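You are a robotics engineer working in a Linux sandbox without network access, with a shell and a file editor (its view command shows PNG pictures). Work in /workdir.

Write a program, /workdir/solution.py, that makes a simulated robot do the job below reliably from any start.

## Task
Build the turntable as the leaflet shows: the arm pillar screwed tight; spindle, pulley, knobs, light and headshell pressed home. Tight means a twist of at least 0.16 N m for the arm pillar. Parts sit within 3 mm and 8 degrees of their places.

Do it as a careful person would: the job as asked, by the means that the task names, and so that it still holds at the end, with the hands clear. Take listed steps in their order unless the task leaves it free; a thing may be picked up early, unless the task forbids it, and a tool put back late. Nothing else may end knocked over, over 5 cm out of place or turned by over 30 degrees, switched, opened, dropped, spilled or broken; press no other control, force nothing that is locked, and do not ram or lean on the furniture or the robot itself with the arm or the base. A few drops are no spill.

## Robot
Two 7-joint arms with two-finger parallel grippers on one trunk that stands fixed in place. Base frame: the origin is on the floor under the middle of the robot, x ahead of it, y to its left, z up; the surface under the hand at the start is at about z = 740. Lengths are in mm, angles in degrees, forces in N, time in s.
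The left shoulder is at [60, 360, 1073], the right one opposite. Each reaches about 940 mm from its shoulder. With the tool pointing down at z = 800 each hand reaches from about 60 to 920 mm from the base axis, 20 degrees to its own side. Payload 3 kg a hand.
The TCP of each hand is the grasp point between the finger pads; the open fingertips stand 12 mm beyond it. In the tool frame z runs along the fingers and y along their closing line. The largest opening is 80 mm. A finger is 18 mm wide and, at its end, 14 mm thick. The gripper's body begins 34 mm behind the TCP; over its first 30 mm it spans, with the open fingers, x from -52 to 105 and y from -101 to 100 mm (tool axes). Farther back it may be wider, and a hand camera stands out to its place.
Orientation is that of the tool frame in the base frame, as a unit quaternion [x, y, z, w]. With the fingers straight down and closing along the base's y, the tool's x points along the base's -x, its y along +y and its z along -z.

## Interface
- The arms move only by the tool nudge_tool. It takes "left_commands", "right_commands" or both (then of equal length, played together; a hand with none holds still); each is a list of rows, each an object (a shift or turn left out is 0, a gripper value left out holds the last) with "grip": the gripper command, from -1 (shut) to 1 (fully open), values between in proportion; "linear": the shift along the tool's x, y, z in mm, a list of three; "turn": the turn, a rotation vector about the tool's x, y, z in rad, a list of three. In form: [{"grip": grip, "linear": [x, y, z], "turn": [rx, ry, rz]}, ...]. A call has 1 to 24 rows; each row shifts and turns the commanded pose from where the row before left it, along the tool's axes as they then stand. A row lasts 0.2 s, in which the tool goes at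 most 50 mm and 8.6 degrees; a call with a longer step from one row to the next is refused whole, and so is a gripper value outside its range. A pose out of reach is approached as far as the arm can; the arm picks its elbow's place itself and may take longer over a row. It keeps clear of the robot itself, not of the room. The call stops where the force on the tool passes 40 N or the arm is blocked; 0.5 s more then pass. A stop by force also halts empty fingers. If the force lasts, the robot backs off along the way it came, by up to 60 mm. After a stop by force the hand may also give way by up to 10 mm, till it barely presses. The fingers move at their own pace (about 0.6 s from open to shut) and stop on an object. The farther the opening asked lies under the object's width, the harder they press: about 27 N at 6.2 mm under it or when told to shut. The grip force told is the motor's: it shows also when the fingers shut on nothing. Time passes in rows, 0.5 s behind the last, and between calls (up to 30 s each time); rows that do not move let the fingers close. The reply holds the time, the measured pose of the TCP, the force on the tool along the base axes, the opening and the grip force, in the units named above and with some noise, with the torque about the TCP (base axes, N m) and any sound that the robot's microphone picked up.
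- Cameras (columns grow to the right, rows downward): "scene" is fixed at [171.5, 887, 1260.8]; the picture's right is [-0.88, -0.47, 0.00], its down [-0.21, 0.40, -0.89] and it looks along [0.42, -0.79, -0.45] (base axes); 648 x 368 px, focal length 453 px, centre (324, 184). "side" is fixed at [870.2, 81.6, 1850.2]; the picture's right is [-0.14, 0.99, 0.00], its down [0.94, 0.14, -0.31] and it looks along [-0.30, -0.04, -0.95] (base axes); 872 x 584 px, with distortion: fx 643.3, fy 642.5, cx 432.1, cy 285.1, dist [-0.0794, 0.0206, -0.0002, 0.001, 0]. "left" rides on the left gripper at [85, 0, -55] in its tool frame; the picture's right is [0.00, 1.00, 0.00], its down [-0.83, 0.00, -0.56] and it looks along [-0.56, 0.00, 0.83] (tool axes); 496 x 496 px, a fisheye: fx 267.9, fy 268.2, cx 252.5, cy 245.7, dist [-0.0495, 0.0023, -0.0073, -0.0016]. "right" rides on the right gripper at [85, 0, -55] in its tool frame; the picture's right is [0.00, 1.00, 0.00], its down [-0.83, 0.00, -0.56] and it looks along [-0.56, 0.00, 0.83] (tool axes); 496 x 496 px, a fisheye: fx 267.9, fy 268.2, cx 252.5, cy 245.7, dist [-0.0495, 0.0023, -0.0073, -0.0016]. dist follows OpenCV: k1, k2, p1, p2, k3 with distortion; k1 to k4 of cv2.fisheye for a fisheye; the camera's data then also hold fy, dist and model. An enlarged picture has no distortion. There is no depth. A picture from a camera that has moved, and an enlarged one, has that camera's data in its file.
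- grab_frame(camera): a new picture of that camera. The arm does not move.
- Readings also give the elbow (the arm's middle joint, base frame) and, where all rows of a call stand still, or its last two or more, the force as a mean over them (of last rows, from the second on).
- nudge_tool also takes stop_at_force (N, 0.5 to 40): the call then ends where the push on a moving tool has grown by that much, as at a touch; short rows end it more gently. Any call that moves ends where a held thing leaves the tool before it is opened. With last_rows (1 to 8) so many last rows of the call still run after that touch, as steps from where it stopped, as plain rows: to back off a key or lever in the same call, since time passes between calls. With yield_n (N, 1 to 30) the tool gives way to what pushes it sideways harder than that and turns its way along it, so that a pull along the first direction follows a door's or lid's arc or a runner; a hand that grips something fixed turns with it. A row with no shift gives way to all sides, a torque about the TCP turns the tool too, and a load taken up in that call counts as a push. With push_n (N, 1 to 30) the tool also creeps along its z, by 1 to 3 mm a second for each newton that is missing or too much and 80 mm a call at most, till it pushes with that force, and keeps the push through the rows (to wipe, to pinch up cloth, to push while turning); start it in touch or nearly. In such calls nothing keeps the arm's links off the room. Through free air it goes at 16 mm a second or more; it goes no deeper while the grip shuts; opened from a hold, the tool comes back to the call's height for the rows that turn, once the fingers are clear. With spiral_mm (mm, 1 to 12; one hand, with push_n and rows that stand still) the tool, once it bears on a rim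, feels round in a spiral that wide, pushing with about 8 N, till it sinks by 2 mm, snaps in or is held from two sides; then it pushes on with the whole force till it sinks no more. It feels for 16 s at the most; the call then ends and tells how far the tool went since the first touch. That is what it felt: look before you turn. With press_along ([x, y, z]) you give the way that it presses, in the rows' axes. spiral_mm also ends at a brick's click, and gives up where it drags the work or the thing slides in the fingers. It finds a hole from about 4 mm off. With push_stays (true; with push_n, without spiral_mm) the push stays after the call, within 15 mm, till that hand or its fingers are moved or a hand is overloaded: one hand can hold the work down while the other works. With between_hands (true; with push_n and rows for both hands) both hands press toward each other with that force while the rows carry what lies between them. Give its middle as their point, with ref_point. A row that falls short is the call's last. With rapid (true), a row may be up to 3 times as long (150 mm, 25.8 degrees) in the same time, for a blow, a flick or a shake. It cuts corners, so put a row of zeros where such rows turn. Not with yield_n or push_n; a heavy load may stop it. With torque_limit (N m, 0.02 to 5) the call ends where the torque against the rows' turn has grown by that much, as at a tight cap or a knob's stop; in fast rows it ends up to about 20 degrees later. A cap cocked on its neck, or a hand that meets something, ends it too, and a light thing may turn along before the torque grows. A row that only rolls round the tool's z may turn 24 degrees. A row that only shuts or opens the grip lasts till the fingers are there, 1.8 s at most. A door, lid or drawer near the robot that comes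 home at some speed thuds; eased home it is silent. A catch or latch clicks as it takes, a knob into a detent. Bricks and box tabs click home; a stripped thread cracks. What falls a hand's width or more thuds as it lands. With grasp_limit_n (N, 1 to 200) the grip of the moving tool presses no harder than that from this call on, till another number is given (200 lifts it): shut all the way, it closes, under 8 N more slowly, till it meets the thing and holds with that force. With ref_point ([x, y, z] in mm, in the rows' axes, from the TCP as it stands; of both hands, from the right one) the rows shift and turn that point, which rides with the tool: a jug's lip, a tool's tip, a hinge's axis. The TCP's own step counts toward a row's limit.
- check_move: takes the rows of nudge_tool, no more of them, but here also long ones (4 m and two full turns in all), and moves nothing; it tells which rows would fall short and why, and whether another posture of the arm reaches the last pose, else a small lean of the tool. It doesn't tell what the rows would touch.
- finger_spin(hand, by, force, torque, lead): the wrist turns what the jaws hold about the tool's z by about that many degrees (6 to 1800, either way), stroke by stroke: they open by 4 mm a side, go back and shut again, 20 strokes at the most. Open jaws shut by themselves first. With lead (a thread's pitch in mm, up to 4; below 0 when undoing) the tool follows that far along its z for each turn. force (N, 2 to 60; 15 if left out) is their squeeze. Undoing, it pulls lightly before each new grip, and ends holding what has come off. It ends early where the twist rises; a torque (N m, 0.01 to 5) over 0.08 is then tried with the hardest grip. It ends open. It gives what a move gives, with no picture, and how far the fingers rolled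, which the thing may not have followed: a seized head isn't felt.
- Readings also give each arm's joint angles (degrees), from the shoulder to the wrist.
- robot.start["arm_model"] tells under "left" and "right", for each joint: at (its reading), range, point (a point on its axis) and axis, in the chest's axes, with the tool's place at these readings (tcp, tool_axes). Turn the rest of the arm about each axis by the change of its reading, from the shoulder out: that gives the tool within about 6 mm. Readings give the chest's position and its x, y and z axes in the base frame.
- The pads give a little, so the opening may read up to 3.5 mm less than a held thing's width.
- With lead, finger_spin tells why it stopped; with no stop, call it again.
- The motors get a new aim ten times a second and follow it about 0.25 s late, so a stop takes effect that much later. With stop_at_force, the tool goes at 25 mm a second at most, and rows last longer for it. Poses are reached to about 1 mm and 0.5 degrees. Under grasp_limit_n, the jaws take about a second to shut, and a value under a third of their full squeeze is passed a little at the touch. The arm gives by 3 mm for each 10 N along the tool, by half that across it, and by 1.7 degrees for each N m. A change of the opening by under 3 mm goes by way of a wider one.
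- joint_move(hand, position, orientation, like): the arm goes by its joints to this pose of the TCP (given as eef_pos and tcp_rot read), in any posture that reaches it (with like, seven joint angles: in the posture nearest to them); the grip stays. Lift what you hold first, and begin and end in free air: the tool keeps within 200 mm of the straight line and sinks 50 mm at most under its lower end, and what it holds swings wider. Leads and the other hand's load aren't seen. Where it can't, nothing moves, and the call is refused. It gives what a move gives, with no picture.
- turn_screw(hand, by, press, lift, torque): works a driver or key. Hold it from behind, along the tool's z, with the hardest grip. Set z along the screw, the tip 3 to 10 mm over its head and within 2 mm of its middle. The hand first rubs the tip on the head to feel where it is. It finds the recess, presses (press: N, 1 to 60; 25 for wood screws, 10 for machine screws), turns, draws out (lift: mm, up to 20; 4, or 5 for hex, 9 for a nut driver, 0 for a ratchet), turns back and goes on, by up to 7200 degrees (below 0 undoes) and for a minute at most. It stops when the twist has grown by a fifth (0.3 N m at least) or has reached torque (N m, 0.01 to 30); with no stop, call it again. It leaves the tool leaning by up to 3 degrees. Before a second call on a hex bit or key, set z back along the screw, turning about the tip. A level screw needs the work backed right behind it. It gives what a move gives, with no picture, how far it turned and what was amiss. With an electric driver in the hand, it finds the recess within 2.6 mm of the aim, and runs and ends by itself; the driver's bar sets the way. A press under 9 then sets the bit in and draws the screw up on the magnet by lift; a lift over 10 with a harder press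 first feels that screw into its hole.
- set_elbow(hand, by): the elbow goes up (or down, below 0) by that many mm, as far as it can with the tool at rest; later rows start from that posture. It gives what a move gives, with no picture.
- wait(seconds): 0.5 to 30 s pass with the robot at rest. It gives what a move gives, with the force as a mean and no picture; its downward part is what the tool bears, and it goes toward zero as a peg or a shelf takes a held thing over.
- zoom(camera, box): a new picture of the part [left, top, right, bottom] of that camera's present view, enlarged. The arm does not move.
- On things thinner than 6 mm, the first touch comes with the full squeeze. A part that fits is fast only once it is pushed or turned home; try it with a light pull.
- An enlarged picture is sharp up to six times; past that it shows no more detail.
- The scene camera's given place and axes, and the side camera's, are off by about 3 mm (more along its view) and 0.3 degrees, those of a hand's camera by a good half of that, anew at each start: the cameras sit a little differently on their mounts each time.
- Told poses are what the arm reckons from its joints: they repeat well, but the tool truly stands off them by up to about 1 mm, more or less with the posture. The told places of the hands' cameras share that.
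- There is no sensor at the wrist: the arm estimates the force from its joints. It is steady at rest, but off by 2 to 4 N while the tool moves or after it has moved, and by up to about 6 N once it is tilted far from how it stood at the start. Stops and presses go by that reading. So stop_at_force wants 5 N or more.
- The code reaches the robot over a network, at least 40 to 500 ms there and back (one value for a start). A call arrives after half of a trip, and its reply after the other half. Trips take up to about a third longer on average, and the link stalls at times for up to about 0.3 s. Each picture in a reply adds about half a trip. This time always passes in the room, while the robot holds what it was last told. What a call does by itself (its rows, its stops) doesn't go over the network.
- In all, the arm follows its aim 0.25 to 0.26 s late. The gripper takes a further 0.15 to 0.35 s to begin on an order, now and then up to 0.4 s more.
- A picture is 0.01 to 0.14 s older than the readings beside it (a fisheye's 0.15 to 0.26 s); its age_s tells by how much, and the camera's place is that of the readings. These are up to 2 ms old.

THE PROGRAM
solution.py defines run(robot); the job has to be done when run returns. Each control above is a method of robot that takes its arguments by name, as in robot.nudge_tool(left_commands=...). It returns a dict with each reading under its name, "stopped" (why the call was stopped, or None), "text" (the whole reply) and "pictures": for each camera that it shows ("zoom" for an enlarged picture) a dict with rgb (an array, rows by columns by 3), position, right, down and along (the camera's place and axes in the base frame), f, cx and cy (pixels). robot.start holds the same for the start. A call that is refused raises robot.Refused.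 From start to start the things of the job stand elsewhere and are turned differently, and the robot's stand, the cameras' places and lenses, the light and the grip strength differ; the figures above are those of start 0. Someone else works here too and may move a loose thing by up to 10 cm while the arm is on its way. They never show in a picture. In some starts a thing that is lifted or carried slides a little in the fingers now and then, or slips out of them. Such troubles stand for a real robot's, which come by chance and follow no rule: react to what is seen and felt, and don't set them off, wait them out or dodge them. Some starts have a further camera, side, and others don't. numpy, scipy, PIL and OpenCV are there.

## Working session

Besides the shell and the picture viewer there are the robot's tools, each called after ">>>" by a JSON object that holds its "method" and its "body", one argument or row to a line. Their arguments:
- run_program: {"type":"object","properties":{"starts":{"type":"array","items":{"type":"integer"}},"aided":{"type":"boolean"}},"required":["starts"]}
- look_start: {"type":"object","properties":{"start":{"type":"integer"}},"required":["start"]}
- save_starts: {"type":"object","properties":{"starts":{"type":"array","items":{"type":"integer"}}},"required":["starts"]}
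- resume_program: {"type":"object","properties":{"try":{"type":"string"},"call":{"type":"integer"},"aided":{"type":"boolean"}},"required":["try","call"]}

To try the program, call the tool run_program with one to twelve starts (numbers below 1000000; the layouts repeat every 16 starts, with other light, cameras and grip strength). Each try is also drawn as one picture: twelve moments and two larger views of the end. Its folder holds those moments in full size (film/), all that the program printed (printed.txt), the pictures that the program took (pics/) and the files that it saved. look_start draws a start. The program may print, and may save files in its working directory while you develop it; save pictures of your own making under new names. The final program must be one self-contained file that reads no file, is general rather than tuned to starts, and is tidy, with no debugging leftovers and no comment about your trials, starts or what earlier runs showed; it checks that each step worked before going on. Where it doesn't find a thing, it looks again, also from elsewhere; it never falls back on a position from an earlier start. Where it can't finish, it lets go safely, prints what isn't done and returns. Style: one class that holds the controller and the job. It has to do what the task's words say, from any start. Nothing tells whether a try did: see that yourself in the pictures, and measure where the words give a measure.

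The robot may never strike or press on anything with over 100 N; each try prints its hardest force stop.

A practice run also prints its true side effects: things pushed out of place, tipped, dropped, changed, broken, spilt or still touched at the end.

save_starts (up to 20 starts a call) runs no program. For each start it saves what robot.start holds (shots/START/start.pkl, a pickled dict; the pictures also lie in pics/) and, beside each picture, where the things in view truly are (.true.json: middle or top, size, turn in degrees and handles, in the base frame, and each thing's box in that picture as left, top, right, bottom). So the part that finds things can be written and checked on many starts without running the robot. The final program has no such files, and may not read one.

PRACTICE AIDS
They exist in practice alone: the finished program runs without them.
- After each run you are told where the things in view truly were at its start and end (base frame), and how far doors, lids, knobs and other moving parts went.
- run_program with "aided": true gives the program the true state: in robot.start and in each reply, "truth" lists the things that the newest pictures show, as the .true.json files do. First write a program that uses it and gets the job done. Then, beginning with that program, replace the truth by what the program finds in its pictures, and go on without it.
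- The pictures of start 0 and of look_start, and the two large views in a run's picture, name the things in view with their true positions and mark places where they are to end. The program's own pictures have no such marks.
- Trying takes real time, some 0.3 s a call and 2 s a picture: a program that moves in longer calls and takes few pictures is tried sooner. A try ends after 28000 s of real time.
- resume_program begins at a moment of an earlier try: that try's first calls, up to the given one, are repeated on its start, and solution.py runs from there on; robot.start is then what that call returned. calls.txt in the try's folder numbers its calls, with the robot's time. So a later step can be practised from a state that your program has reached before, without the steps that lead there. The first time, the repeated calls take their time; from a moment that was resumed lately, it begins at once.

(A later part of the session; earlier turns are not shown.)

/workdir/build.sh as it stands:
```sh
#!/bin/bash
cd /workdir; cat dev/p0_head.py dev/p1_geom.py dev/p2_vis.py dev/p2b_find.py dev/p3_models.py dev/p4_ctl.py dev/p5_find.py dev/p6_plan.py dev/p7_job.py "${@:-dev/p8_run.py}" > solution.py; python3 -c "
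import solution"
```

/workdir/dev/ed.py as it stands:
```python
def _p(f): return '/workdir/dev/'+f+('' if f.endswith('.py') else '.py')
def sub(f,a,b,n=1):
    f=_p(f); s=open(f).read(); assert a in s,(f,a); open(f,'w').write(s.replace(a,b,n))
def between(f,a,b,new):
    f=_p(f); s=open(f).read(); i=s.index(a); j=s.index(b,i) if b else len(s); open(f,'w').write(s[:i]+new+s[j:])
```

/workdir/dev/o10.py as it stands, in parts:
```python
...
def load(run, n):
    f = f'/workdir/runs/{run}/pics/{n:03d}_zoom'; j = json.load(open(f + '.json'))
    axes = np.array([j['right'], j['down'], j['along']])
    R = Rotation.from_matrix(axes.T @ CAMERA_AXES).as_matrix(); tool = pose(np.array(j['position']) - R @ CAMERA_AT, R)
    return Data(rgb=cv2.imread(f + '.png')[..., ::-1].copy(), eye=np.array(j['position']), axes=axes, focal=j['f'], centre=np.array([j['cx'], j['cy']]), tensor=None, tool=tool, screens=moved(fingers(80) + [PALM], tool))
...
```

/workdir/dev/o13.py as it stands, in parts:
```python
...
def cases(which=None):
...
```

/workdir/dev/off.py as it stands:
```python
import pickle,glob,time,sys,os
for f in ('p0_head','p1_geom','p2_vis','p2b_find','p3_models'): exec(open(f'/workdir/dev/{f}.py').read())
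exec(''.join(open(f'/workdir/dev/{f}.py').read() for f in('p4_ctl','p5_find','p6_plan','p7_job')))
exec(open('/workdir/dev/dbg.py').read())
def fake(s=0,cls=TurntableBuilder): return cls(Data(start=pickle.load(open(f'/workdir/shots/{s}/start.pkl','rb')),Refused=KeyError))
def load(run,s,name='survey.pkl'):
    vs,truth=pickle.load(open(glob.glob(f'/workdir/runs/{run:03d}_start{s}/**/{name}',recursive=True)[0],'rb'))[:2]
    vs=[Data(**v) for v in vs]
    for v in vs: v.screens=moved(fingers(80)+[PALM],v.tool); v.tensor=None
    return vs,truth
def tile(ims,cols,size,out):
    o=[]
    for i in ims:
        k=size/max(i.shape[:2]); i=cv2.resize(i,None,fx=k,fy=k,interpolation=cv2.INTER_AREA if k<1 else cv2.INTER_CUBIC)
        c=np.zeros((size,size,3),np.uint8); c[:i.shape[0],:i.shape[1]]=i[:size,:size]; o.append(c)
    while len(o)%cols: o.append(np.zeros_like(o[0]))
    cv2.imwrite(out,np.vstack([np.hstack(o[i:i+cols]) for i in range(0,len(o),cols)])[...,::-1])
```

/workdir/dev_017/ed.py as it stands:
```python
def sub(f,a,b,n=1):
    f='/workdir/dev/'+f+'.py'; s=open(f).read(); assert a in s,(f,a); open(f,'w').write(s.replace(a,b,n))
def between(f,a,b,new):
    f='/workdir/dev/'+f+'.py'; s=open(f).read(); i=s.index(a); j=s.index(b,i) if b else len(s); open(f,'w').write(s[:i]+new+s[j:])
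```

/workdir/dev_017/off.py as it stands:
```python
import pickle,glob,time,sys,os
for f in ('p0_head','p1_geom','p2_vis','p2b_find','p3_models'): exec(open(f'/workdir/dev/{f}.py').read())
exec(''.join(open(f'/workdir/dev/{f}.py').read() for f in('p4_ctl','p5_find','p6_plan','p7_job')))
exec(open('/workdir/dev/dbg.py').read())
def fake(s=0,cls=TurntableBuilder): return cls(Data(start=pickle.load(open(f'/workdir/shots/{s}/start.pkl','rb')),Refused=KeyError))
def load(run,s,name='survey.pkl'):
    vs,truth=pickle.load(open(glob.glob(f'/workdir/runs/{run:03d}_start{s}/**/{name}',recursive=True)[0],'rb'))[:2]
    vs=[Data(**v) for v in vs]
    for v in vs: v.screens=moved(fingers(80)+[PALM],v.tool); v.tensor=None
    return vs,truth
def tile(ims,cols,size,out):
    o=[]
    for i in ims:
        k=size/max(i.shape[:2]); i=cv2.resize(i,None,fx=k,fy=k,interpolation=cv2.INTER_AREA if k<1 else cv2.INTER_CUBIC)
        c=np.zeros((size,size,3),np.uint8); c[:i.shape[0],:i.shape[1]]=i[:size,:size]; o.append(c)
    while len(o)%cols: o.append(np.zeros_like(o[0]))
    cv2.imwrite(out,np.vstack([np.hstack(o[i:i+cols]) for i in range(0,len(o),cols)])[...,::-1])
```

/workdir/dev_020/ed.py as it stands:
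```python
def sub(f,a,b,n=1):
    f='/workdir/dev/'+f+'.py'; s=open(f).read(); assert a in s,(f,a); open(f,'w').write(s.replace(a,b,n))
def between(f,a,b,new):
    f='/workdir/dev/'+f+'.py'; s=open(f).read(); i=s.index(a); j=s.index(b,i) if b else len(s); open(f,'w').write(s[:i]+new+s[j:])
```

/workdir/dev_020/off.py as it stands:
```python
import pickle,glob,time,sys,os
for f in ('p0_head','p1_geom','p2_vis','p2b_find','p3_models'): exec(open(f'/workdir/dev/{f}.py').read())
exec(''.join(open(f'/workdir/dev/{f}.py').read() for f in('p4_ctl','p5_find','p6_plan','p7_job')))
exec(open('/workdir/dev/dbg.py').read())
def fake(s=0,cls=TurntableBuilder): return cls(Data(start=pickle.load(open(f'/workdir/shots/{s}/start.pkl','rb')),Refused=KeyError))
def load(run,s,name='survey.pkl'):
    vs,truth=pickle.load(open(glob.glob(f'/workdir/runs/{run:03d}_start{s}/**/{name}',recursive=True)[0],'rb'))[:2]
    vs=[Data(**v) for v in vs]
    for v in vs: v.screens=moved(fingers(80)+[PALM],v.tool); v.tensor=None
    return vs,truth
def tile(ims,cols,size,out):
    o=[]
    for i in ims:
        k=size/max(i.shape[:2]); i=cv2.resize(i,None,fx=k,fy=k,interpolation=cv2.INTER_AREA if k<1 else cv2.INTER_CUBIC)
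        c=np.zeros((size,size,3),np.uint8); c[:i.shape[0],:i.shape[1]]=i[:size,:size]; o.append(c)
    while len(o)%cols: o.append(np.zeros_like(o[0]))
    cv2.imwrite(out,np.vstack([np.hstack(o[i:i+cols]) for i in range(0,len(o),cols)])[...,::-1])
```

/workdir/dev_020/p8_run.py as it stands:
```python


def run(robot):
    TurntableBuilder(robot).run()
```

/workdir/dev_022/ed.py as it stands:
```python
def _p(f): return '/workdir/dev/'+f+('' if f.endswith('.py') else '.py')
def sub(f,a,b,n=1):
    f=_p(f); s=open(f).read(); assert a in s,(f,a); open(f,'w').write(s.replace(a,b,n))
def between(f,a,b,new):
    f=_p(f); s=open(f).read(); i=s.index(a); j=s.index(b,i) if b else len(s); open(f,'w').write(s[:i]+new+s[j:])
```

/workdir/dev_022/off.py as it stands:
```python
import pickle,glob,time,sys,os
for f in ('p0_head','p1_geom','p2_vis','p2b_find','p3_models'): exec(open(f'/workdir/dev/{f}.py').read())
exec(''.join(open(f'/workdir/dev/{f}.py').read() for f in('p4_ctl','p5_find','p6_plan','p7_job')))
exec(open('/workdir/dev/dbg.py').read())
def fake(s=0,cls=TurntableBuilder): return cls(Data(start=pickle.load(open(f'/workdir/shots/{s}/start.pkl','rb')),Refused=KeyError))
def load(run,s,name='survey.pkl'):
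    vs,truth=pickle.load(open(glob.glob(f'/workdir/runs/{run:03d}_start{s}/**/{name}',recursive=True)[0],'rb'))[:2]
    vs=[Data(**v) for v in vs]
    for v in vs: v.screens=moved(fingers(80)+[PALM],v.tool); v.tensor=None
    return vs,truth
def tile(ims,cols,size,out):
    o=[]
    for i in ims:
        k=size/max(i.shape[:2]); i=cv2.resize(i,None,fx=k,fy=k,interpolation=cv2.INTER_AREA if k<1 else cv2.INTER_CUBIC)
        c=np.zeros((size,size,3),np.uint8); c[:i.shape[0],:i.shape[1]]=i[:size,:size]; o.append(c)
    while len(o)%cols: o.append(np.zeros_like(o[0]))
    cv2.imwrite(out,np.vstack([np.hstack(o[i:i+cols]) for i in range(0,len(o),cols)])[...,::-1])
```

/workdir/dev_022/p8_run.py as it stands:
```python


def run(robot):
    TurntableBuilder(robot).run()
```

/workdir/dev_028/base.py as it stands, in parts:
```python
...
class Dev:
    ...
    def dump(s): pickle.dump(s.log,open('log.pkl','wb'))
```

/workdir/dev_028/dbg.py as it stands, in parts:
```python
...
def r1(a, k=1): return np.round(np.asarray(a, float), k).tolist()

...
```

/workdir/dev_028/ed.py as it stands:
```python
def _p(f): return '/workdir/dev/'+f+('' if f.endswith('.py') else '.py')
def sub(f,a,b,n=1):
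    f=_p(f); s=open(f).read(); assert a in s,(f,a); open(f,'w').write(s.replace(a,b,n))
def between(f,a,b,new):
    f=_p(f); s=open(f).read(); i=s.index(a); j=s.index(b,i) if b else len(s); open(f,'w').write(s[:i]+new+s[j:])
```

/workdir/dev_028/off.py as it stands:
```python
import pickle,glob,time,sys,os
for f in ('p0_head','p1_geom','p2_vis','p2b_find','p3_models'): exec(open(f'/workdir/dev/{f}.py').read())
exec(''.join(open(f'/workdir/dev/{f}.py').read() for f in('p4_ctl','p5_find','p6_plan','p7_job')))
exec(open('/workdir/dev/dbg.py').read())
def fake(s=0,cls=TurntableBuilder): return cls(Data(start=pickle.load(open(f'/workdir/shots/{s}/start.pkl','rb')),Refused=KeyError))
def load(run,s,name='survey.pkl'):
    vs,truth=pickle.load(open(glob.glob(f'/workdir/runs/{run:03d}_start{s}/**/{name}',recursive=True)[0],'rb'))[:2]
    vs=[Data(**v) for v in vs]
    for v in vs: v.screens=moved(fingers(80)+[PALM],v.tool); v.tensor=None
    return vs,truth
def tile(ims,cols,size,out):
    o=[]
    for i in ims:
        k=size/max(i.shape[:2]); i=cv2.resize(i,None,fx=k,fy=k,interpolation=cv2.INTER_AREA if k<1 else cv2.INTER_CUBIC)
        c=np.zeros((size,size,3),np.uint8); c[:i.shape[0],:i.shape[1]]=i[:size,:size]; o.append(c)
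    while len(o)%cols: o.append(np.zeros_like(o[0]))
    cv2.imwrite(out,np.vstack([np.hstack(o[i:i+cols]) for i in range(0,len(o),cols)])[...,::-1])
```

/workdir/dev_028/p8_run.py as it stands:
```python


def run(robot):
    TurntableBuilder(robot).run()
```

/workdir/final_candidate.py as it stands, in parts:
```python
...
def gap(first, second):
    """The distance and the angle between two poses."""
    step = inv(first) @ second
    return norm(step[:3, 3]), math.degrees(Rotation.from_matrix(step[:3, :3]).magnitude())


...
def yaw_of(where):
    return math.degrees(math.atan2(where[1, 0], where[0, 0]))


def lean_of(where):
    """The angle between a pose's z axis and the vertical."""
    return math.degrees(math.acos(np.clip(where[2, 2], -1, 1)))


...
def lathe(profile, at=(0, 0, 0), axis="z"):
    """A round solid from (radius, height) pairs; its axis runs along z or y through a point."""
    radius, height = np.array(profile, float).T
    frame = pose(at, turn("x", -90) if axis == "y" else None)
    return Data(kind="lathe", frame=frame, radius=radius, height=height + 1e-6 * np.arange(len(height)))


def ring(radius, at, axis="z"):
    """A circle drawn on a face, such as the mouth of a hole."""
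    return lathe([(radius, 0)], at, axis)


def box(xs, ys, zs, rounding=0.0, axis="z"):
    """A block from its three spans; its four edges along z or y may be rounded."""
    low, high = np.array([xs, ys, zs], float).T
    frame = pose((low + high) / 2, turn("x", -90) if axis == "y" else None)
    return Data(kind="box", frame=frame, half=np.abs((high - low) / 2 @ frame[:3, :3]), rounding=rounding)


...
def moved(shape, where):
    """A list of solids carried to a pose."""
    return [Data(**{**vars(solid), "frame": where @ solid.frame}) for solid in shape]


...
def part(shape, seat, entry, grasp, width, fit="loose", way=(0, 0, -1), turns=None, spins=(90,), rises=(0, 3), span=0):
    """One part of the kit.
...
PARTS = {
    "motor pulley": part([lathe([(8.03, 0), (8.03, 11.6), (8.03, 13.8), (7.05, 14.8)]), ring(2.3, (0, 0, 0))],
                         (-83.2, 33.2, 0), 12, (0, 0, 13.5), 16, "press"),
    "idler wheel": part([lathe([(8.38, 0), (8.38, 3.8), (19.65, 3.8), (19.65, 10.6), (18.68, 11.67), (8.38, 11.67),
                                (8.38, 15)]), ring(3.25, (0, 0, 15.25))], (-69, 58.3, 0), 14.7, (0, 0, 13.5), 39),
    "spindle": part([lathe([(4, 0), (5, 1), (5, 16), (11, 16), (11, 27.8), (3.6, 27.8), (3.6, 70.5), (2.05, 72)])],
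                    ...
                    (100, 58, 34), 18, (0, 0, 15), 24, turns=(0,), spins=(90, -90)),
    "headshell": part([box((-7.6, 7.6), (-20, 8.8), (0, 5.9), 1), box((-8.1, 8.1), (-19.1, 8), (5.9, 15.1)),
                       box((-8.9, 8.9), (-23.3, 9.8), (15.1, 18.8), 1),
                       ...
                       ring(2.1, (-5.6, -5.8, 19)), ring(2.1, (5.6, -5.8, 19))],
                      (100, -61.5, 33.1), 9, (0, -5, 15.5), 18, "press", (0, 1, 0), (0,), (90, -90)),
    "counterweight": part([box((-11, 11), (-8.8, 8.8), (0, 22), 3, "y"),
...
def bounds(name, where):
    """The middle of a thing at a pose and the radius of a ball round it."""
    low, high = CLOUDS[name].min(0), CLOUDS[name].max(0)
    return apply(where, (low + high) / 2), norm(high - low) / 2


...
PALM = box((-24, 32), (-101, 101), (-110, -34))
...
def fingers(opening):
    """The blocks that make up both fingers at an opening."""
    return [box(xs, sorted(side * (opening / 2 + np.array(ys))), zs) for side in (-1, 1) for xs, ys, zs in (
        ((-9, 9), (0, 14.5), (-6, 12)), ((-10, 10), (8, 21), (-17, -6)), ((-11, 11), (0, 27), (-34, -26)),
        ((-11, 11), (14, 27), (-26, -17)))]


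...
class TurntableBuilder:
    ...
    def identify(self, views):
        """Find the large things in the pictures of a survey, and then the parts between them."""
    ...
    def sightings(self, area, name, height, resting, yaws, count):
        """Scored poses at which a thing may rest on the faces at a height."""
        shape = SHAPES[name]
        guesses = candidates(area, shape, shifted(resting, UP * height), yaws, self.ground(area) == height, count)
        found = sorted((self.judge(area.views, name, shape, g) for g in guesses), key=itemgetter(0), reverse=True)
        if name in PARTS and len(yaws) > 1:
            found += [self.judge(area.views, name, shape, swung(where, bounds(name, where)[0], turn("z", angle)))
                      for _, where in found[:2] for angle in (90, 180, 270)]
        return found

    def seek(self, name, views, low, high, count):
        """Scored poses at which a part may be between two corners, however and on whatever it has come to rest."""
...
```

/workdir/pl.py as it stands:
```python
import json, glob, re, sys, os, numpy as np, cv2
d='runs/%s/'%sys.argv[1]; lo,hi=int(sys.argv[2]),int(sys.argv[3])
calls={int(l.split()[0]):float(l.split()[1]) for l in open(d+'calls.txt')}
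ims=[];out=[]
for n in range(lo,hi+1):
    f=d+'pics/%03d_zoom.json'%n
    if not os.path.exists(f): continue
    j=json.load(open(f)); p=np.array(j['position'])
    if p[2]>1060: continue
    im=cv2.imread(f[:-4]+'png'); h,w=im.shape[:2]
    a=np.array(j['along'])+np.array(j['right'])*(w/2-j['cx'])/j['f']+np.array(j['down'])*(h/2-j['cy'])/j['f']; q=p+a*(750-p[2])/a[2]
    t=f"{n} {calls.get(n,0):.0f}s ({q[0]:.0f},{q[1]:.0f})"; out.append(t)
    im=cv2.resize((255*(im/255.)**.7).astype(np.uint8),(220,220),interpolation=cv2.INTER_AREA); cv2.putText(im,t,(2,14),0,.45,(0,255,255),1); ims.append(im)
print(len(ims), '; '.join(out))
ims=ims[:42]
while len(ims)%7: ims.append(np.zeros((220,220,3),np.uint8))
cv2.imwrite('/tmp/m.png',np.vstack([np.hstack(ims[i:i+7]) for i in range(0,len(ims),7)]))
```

View /tmp/m.png

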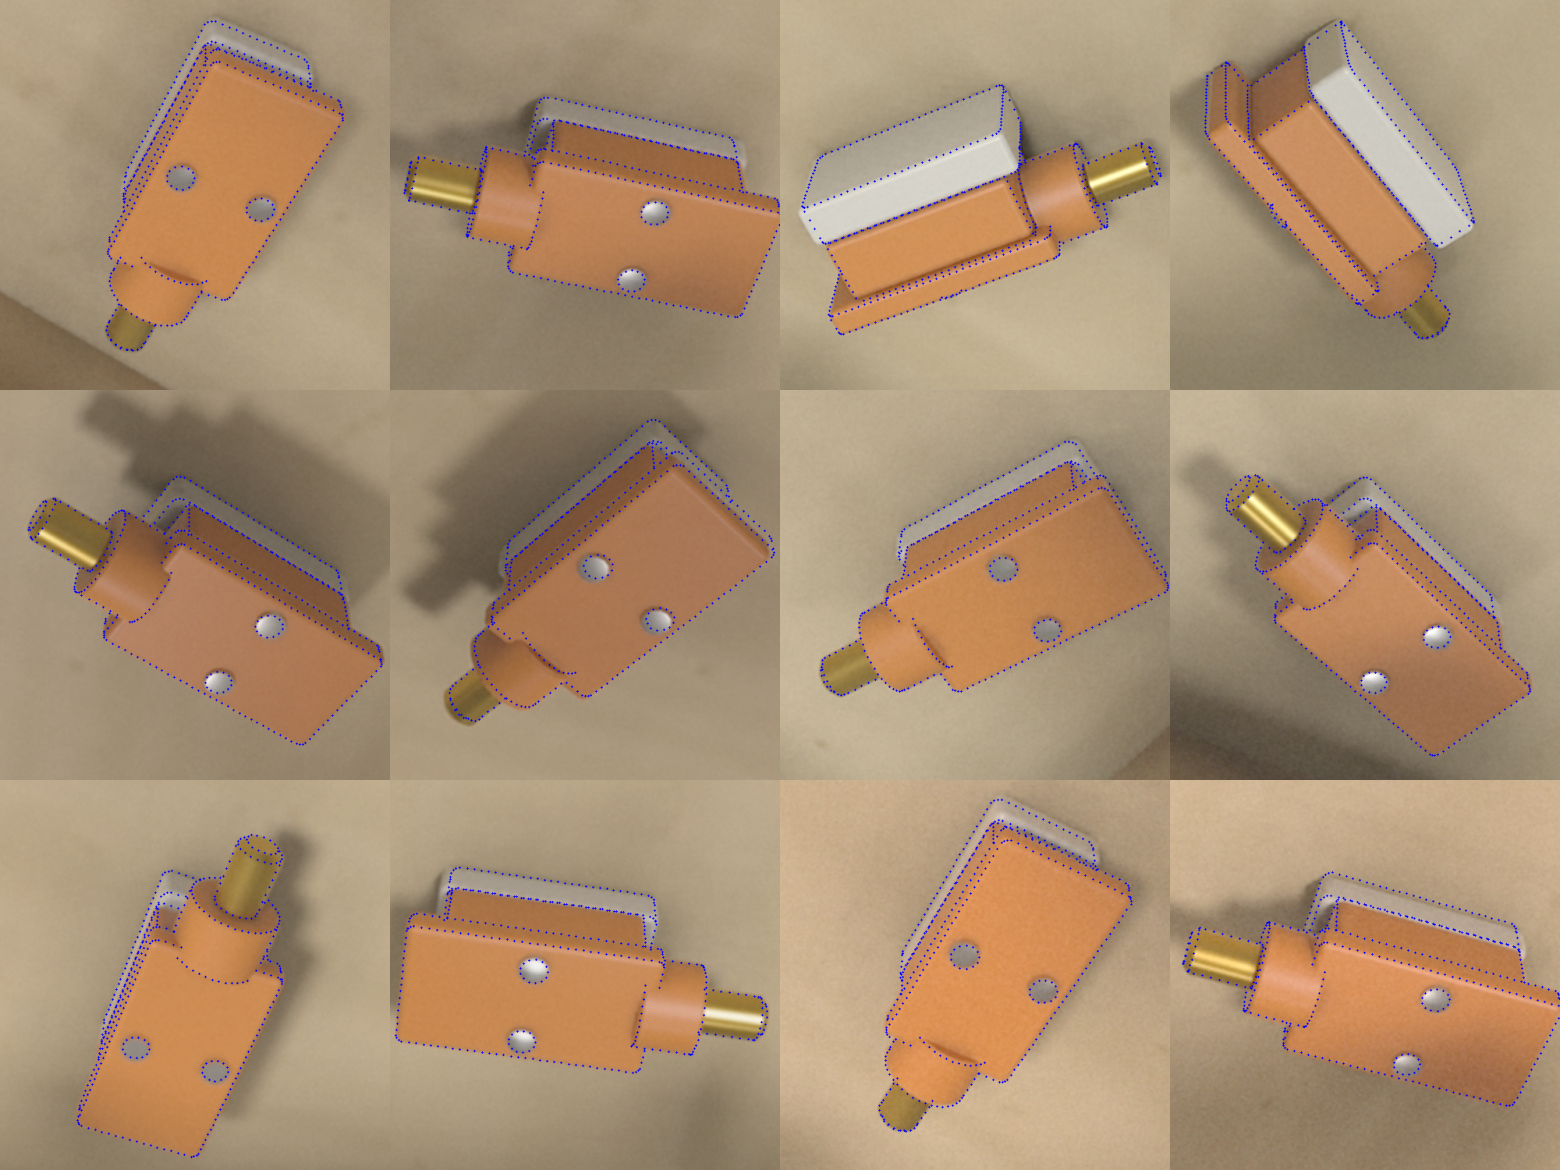

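```bash
cd /workdir && cat > dev/o15.py <<'E'
import sys; OUT=sys.argv[1]; WHICH=sys.argv[2:] or None
exec(open('/workdir/dev/o13.py').read().split("\nif __name__=='__main__'")[0])
res={}; t=time.time()
for tag,b,vs,name,low,high,raw in cases(WHICH):
    found=b.seek(name,vs,low,high,3)
    if not found: continue
    sc,w=found[0]
    here=None if raw is None else bool(norm(np.array(raw['centre'][:2])-(low+high)/2)<30)
    res[tag]=(name,here,round(float(sc),2),r1(bounds(name,w)[0]),round(lean_of(w)),round(yaw_of(w)),raw and (raw['centre'],raw['tilt'],raw['yaw']))
pickle.dump(res,open(OUT,'wb')); print(len(res),time.time()-t)
E
python3 dev/o15.py /tmp/old.pkl > /tmp/old.txt 2>&1 &
sleep 6; python3 - <<'E'
exec(open('/workdir/dev/ed.py').read())
between('p3_models', '    "headshell": part(', '                      (100, -61.5, 33.1)', '''    "headshell": part([box((-7.6, 7.6), (-19.5, 8.4), (0, 5.8), 1.3), box((-7.6, 7.6), (-19, 6.4), (5.8, 15.4)),
                       box((-8.8, 8.8), (-23.4, 8.5), (15.4, 18.5), 1),
                       lathe([(5.9, 6.7), (5.9, 14.5), (2.9, 14.5), (2.9, 22.5), (2.1, 23.3)], (0, 0, 14.9), "y"),
                       ring(1.7, (-5.45, -7.4, 19.6)), ring(1.7, (5.45, -7.4, 19.6))],
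''')
sub('p5_find', 'for angle in (90, 180, 270)]', 'for angle in (-4, 4, 90, 180, 270)]')
E
python3 dev/o15.py /tmp/new.pkl; wait; cat /tmp/old.txt; python3 - <<'E'
import pickle, numpy as np
o=pickle.load(open('/tmp/old.pkl','rb')); n=pickle.load(open('/tmp/new.pkl','rb'))
for k in o:
    if o[k][0]=='headshell' or abs(o[k][2]-n[k][2])>0.025: print(k,*o[k][:6],'->',*n[k][2:6], n[k][6] if n[k][1] else '')
print('low true', [(k,v[0],v[2]) for k,v in n.items() if v[1] and v[2]<0.36])
print('high false', [(k,v[0],v[2]) for k,v in n.items() if v[1] is False and v[2]>0.22])
E
```

```text
Still running in the background as job /tmp/bash_jobs.1000/79ab647c3092 (pid 9501).
```

```bash
cat /tmp/bash_jobs.1000/79ab647c3092/stdout /tmp/bash_jobs.1000/79ab647c3092/stderr | cut -c1-900
```

```text
214 856.8342971801758
214 681.9718263149261
18:0:1185 headshell True 0.33 [499.8, -185.2, 750.4] 0 -74 -> 0.67 [500.5, -184.6, 749.9] 0 -74 ([500.0, -184.0, 750.0], 90, -74.0)
18:0:608 volume knob False 0.06 [500.4, 459.9, 749.4] 90 -101 -> 0.11 [499.9, 460.4, 749.4] 90 77 
18:0:807 arm rest False 0.24 [634.9, -160.3, 792.3] 0 80 -> 0.29 [635.1, -160.4, 792.3] 0 -106 
18:0:865 arm rest True 0.62 [601.7, -30.9, 816.9] 0 -54 -> 0.65 [601.6, -30.9, 816.9] 0 123 ([602.0, -30.0, 817.0], 0, -54.0)
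18:0:879 arm rest False 0.19 [484.0, 287.1, 773.0] 90 3 -> 0.22 [496.6, 287.6, 773.2] 90 32 
18:3:1084 arm rest True 0.22 [563.2, -99.0, 749.1] 90 111 -> 0.26 [563.0, -99.0, 748.8] 90 -154 ([561.0, -101.0, 761.0], 58, -85.0)
18:3:1097 arm rest False 0.15 [557.4, 412.6, 770.9] 93 -84 -> 0.2 [543.1, 404.2, 773.2] 90 172 
18:3:1256 tonearm False 0.61 [580.8, -179.0, 771.8] 4 -102 -> 0.64 [580.8, -179.3, 771.6] 5 -102 
18:3:520 arm pillar True 0.28 [714.5, -56.4, 751.0] 107 81 -> 0.56 [713.0, -56.3, 751.2] 107 85 ([713.0, -57.0, 751.0], 107, 151.0)
18:3:576 arm pillar True 0.27 [714.1, -56.4, 751.1] 107 81 -> 0.57 [712.8, -56.3, 751.3] 107 85 ([713.0, -57.0, 751.0], 107, 151.0)
18:3:585 arm pillar True 0.28 [713.9, -56.1, 751.2] 107 81 -> 0.4 [712.9, -55.9, 751.0] 107 87 ([713.0, -57.0, 751.0], 107, 151.0)
18:3:643 arm pillar True 0.26 [714.3, -56.3, 751.2] 107 81 -> 0.56 [712.9, -56.1, 751.3] 107 85 ([713.0, -57.0, 751.0], 107, 151.0)
18:3:886 arm rest False 0.18 [515.7, 375.6, 773.2] 90 -71 -> 0.24 [516.2, 374.9, 773.3] 90 142 
18:3:891 arm rest False 0.06 [661.0, 360.7, 773.4] 90 26 -> 0.09 [653.6, 349.2, 797.0] 0 82 
18:3:952 arm rest False 0.1 [548.5, 339.5, 796.9] 0 95 -> 0.14 [553.1, 274.2, 773.5] 90 5 
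19:12:304 spindle False 0.14 [793.6, -66.6, 751.0] 90 96 -> 0.17 [793.5, -66.6, 750.8] 90 93 
19:12:374 spindle True 0.37 [951.0, -216.3, 750.9] 90 -150 -> 0.51 [950.7, -215.9, 750.9] 90 -150 ([951.0, -217.0, 751.0], 90, -59.0)
19:12:444 spindle False 0.2 [779.4, 97.6, 751.0] 90 85 -> 0.26 [780.4, 97.9, 750.9] 90 83 
19:12:637 spindle False 0.11 [780.5, 97.4, 751.1] 90 87 -> 0.16 [780.9, 97.9, 751.0] 90 91 
19:9:411 arm rest False 0.16 [497.2, 454.4, 771.0] 93 -39 -> 0.19 [473.6, 420.3, 773.5] 90 53 
19:9:416 arm rest False 0.07 [515.1, 323.3, 773.4] 90 -144 -> 0.1 [538.3, 318.3, 770.9] 93 -103 
20:6:662 headshell True 0.44 [472.7, -175.4, 748.5] 85 65 -> 0.49 [472.8, -175.1, 748.6] 86 65 ([473.0, -174.0, 749.0], 90, 65.0)
20:6:710 headshell True 0.48 [398.9, -141.2, 750.5] 0 65 -> 0.67 [398.8, -140.5, 751.3] 0 65 ([399.0, -141.0, 750.0], 90, 65.0)
20:9:584 headshell True 0.43 [575.8, -242.9, 750.3] 0 -108 -> 0.71 [575.9, -243.2, 750.6] 0 -108 ([575.0, -244.0, 750.0], 90, -108.0)
21:10:923 counterweight True 0.47 [545.5, -81.3, 751.5] 0 -31 -> 0.53 [545.7, -81.2, 751.6] 0 148 ([545.0, -81.0, 751.0], 90, 148.0)
21:15:547 headshell False 0.09 [630.4, -279.8, 768.0] 85 88 -> 0.08 [644.9, -267.7, 769.9] 165 178 
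21:15:557 headshell False 0.08 [628.8, -272.4, 769.9] 176 174 -> 0.09 [641.6, -288.9, 769.8] 165 89 
21:15:562 headshell False 0.16 [560.7, -224.0, 748.5] 85 -1 -> 0.18 [563.7, -239.1, 747.7] 86 -1 
21:15:619 headshell False 0.11 [591.8, -165.7, 750.1] 166 87 -> 0.09 [609.5, -166.4, 750.0] 165 -91 
21:15:635 headshell False 0.15 [602.4, -168.9, 748.5] 85 89 -> 0.13 [593.6, -168.5, 748.3] 86 88 
21:15:640 headshell False 0.14 [766.4, -214.6, 748.5] 85 -2 -> 0.19 [765.3, -230.7, 749.7] 165 178 
21:15:696 headshell False 0.19 [559.6, -251.5, 748.6] 85 -1 -> 0.17 [559.7, -254.0, 748.4] 86 -2 
21:28:1203 counterweight True 0.67 [523.1, 318.7, 751.4] 0 -90 -> 0.71 [523.0, 318.7, 751.4] 0 90 ([523.0, 319.0, 751.0], 90, 90.0)
22:10:1138 counterweight False 0.15 [671.9, 146.0, 821.7] 0 -15 -> 0.18 [672.6, 145.9, 821.9] 90 -147 
22:10:1235 counterweight False 0.13 [600.2, 93.0, 821.6] 0 -31 -> 0.19 [601.2, 93.3, 821.5] 0 58 
22:10:1242 counterweight True 0.2 [477.8, -7.9, 751.0] 0 85 -> 0.24 [478.5, -8.7, 751.0] 0 -175 ([508.0, 8.0, 832.0], 90, -3.0)
22:10:801 counterweight False 0.12 [272.3, -5.6, 748.2] 90 1 -> 0.24 [271.3, -0.8, 750.9] 180 164 
22:10:911 counterweight False 0.11 [598.6, 92.3, 821.8] 90 -68 -> 0.16 [600.6, 92.1, 821.5] 90 74 
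26:22:779 headshell None 0.41 [462.0, -299.5, 750.3] 0 90 -> 0.63 [461.9, -299.4, 750.5] 0 90 
29:140:892 headshell True 0.26 [446.9, -278.1, 750.5] 0 101 -> 0.49 [460.1, -275.6, 750.4] 0 -78 ([459, -276, 750], 90, -78)
29:140:958 headshell True 0.24 [459.1, -275.5, 750.6] 0 -75 -> 0.47 [459.4, -275.6, 750.6] 0 -78 ([459, -276, 750], 90, -78)
29:140:1038 headshell True 0.24 [445.3, -278.1, 750.3] 0 101 -> 0.49 [459.3, -275.9, 751.0] 0 -78 ([459, -276, 750], 90, -78)
29:140:1114 headshell True 0.25 [459.2, -275.7, 750.6] 0 -76 -> 0.51 [459.3, -275.7, 750.9] 0 -78 ([459, -276, 750], 90, -78)
29:140:897 headshell False 0.09 [547.5, -181.4, 770.0] 176 -20 -> 0.12 [557.5, -200.2, 770.3] 164 -110 
29:140:903 headshell False 0.08 [553.5, -162.6, 770.3] 166 152 -> 0.07 [560.5, -184.7, 770.2] 164 72 
29:140:968 headshell False 0.11 [490.3, -132.2, 770.3] 166 -19 -> 0.1 [485.8, -159.1, 770.0] 164 161 
29:140:1065 headshell False 0.13 [688.8, -166.2, 768.5] 85 -19 -> 0.12 [690.8, -159.1, 770.2] 164 160 
low true [('18:3:1009', 'arm rest', 0.17), ('18:3:1076', 'arm rest', 0.2), ('18:3:1084', 'arm rest', 0.26), ('18:3:1247', 'tonearm', 0.33), ('18:3:528', 'arm pillar', 0.24), ('18:3:658', 'arm pillar', 0.3), ('18:3:936', 'arm rest', 0.25), ('18:3:944', 'arm rest', 0.19), ('22:10:1242', 'counterweight', 0.24), ('22:10:936', 'counterweight', 0.16)]
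high false [('18:0:807', 'arm rest', 0.29), ('18:3:1256', 'tonearm', 0.64), ('18:3:886', 'arm rest', 0.24), ('19:12:444', 'spindle', 0.26), ('19:12:491', 'spindle', 0.24), ('19:12:537', 'spindle', 0.33), ('22:10:1002', 'counterweight', 0.28), ('22:10:1007', 'counterweight', 0.3), ('22:10:1012', 'counterweight', 0.31), ('22:10:1208', 'counterweight', 0.28), ('22:10:1225', 'counterweight', 0.27), ('22:10:775', 'counterweight', 0.26), ('22:10:784', 'counterweight', 0.28), ('22:10:801', 'counterweight', 0.24), ('22:10:870', 'counterweight', 0.23), ('22:10:881', 'counterweight', 0.27), ('22:10:902', 'counterweight', 0.31)]
```

```bash
cd /workdir && cat > dev/o16.py <<'E'
import sys; ARGS=sys.argv[1:]
exec(open('/workdir/dev/off.py').read())
for f in ARGS:
    vs,truth=pickle.load(open(f,'rb'))[:2]
    vs=[Data(**v) for v in vs]
    for v in vs: v.screens=moved(fingers(80)+[PALM],v.tool); v.tensor=None
    b=fake(0); t=time.time(); b.identify(vs)
    print(f.split('/')[1], f'{time.time()-t:.0f}s', 'doubt', sorted(b.doubtful), 'missing', [n for n in PARTS if n not in b.place], 'off', [(n, r1(w[:3,3]-truth[n][:3,3])) for n,w in b.place.items() if n in truth and gap(w,truth[n])[0]>4], 'hs', r1(b.place['headshell'][:2,3]), round(yaw_of(b.place['headshell'])), 'headshell' in truth and round(yaw_of(truth['headshell'])), flush=True)
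E
ls runs/02[0-6]*/survey1.pkl | tr '\n' ' '; echo; F=($(ls runs/02[12]*/survey1.pkl runs/026*/survey1.pkl)); N=${#F[@]}; (timeout 500 python3 dev/o16.py ${F[@]:0:$((N/2))} > /tmp/a.txt 2>&1 &) ; timeout 500 python3 dev/o16.py ${F[@]:$((N/2))} > /tmp/b.txt 2>&1; sleep 15; cat /tmp/a.txt /tmp/b.txt; grep -h -m1 SURVEY runs/026*/log.txt | cut -c1-150; python3 pl.py 029_start147 100 240
```

```text
runs/020_start1/survey1.pkl runs/020_start13/survey1.pkl runs/020_start6/survey1.pkl runs/020_start9/survey1.pkl runs/021_start10/survey1.pkl runs/021_start11/survey1.pkl runs/021_start14/survey1.pkl runs/021_start15/survey1.pkl runs/021_start28/survey1.pkl runs/021_start7/survey1.pkl runs/021_start8/survey1.pkl runs/025_start18/survey1.pkl runs/025_start19/survey1.pkl runs/025_start20/survey1.pkl runs/025_start44/survey1.pkl runs/026_start21/survey1.pkl runs/026_start22/survey1.pkl runs/026_start25/survey1.pkl runs/026_start26/survey1.pkl runs/026_start32/survey1.pkl runs/026_start60/survey1.pkl 
021_start10 44s doubt [] missing [] off [] hs [666.7, -231.9] -76 -76
021_start11 42s doubt ['stylus light'] missing [] off [] hs [548.7, -289.4] -70 -70
021_start14 42s doubt [] missing [] off [] hs [664.2, -189.3] -121 -121
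021_start15 44s doubt [] missing [] off [] hs [461.0, -276.6] -122 -122
021_start28 43s doubt [] missing [] off [] hs [459.1, -274.9] -79 -78
021_start7 45s doubt [] missing [] off [] hs [466.3, -276.2] -114 -114
021_start8 46s doubt [] missing [] off [] hs [495.8, -219.8] -82 -82
026_start21 45s doubt [] missing [] off [] hs [467.2, -151.9] -108 False
026_start22 42s doubt ['stylus light'] missing [] off [] hs [584.5, -316.2] -58 False
026_start25 45s doubt [] missing [] off [] hs [575.6, -244.2] -108 False
026_start26 46s doubt [] missing [] off [] hs [664.4, -231.5] -76 False
026_start32 42s doubt [] missing [] off [] hs [466.7, -279.1] -91 False
026_start60 41s doubt [] missing [] off [] hs [458.8, -276.3] -78 False
#49 SURVEY 162s [[822.0, 128.0], [814.0, 870.0]] doubtful [] missing [] off []
#49 SURVEY 165s [[813.0, 60.0], [810.0, 819.0]] doubtful ['stylus light'] missing [] off []
#50 SURVEY 163s [[813.0, 822.0], [810.0, 72.0]] doubtful [] missing [] off []
#51 SURVEY 151s [[864.0, 871.0], [861.0, 111.0]] doubtful [] missing [] off []
#52 SURVEY 164s [[813.0, 822.0], [810.0, 55.0]] doubtful [] missing [] off []
#51 SURVEY 135s [[814.0, 820.0], [793.0, 40.0]] doubtful [] missing [] off []
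12 113 174s (657,126); 117 179s (732,430); 119 181s (738,429); 128 192s (746,428); 130 200s (747,427); 134 206s (671,119); 135 208s (688,108); 136 210s (796,7); 161 244s (681,112); 190 282s (679,113); 238 390s (678,117); 240 391s (642,110)
```

View /tmp/m.png

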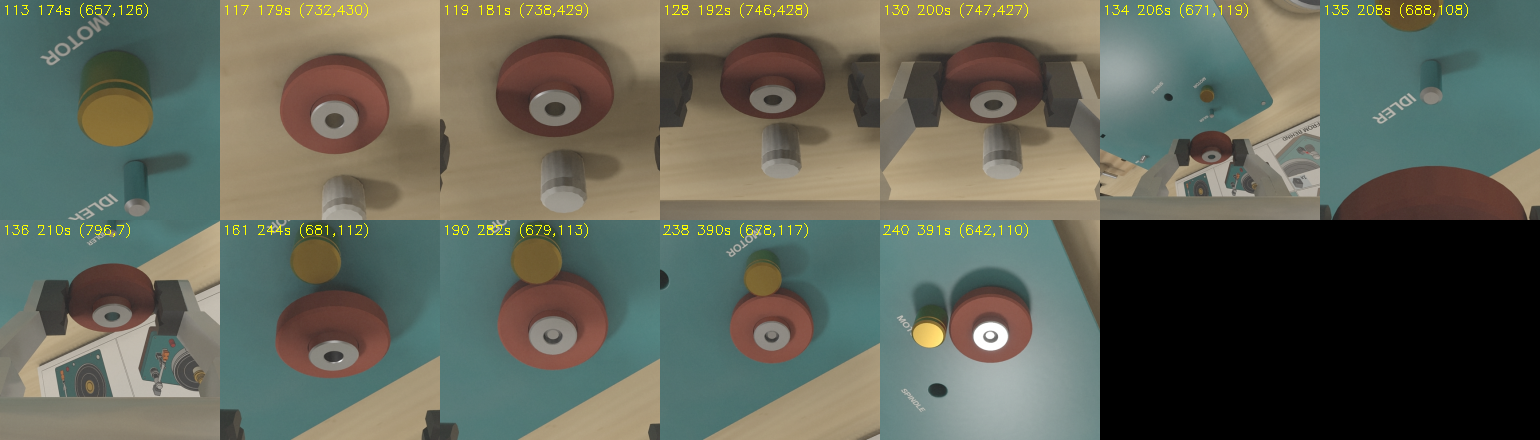

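```bash
cd /workdir && cp final_candidate.py final_028.py && ./build.sh && awk 'length>120' solution.py | wc -l && diff final_028.py solution.py; cp solution.py final_030.py
```

```text
0
525,528c525,528
<     "headshell": part([box((-7.6, 7.6), (-20, 8.8), (0, 5.9), 1), box((-8.1, 8.1), (-19.1, 8), (5.9, 15.1)),
<                        box((-8.9, 8.9), (-23.3, 9.8), (15.1, 18.8), 1),
<                        lathe([(6, 7), (6, 14.5), (3, 14.5), (3, 22.8), (2.2, 23.6)], (0, 0, 14.9), "y"),
<                        ring(2.1, (-5.6, -5.8, 19)), ring(2.1, (5.6, -5.8, 19))],
---
>     "headshell": part([box((-7.6, 7.6), (-19.5, 8.4), (0, 5.8), 1.3), box((-7.6, 7.6), (-19, 6.4), (5.8, 15.4)),
>                        box((-8.8, 8.8), (-23.4, 8.5), (15.4, 18.5), 1),
>                        lathe([(5.9, 6.7), (5.9, 14.5), (2.9, 14.5), (2.9, 22.5), (2.1, 23.3)], (0, 0, 14.9), "y"),
>                        ring(1.7, (-5.45, -7.4, 19.6)), ring(1.7, (5.45, -7.4, 19.6))],
1008c1008
<                       for _, where in found[:2] for angle in (90, 180, 270)]
---
>                       for _, where in found[:2] for angle in (-4, 4, 90, 180, 270)]
```

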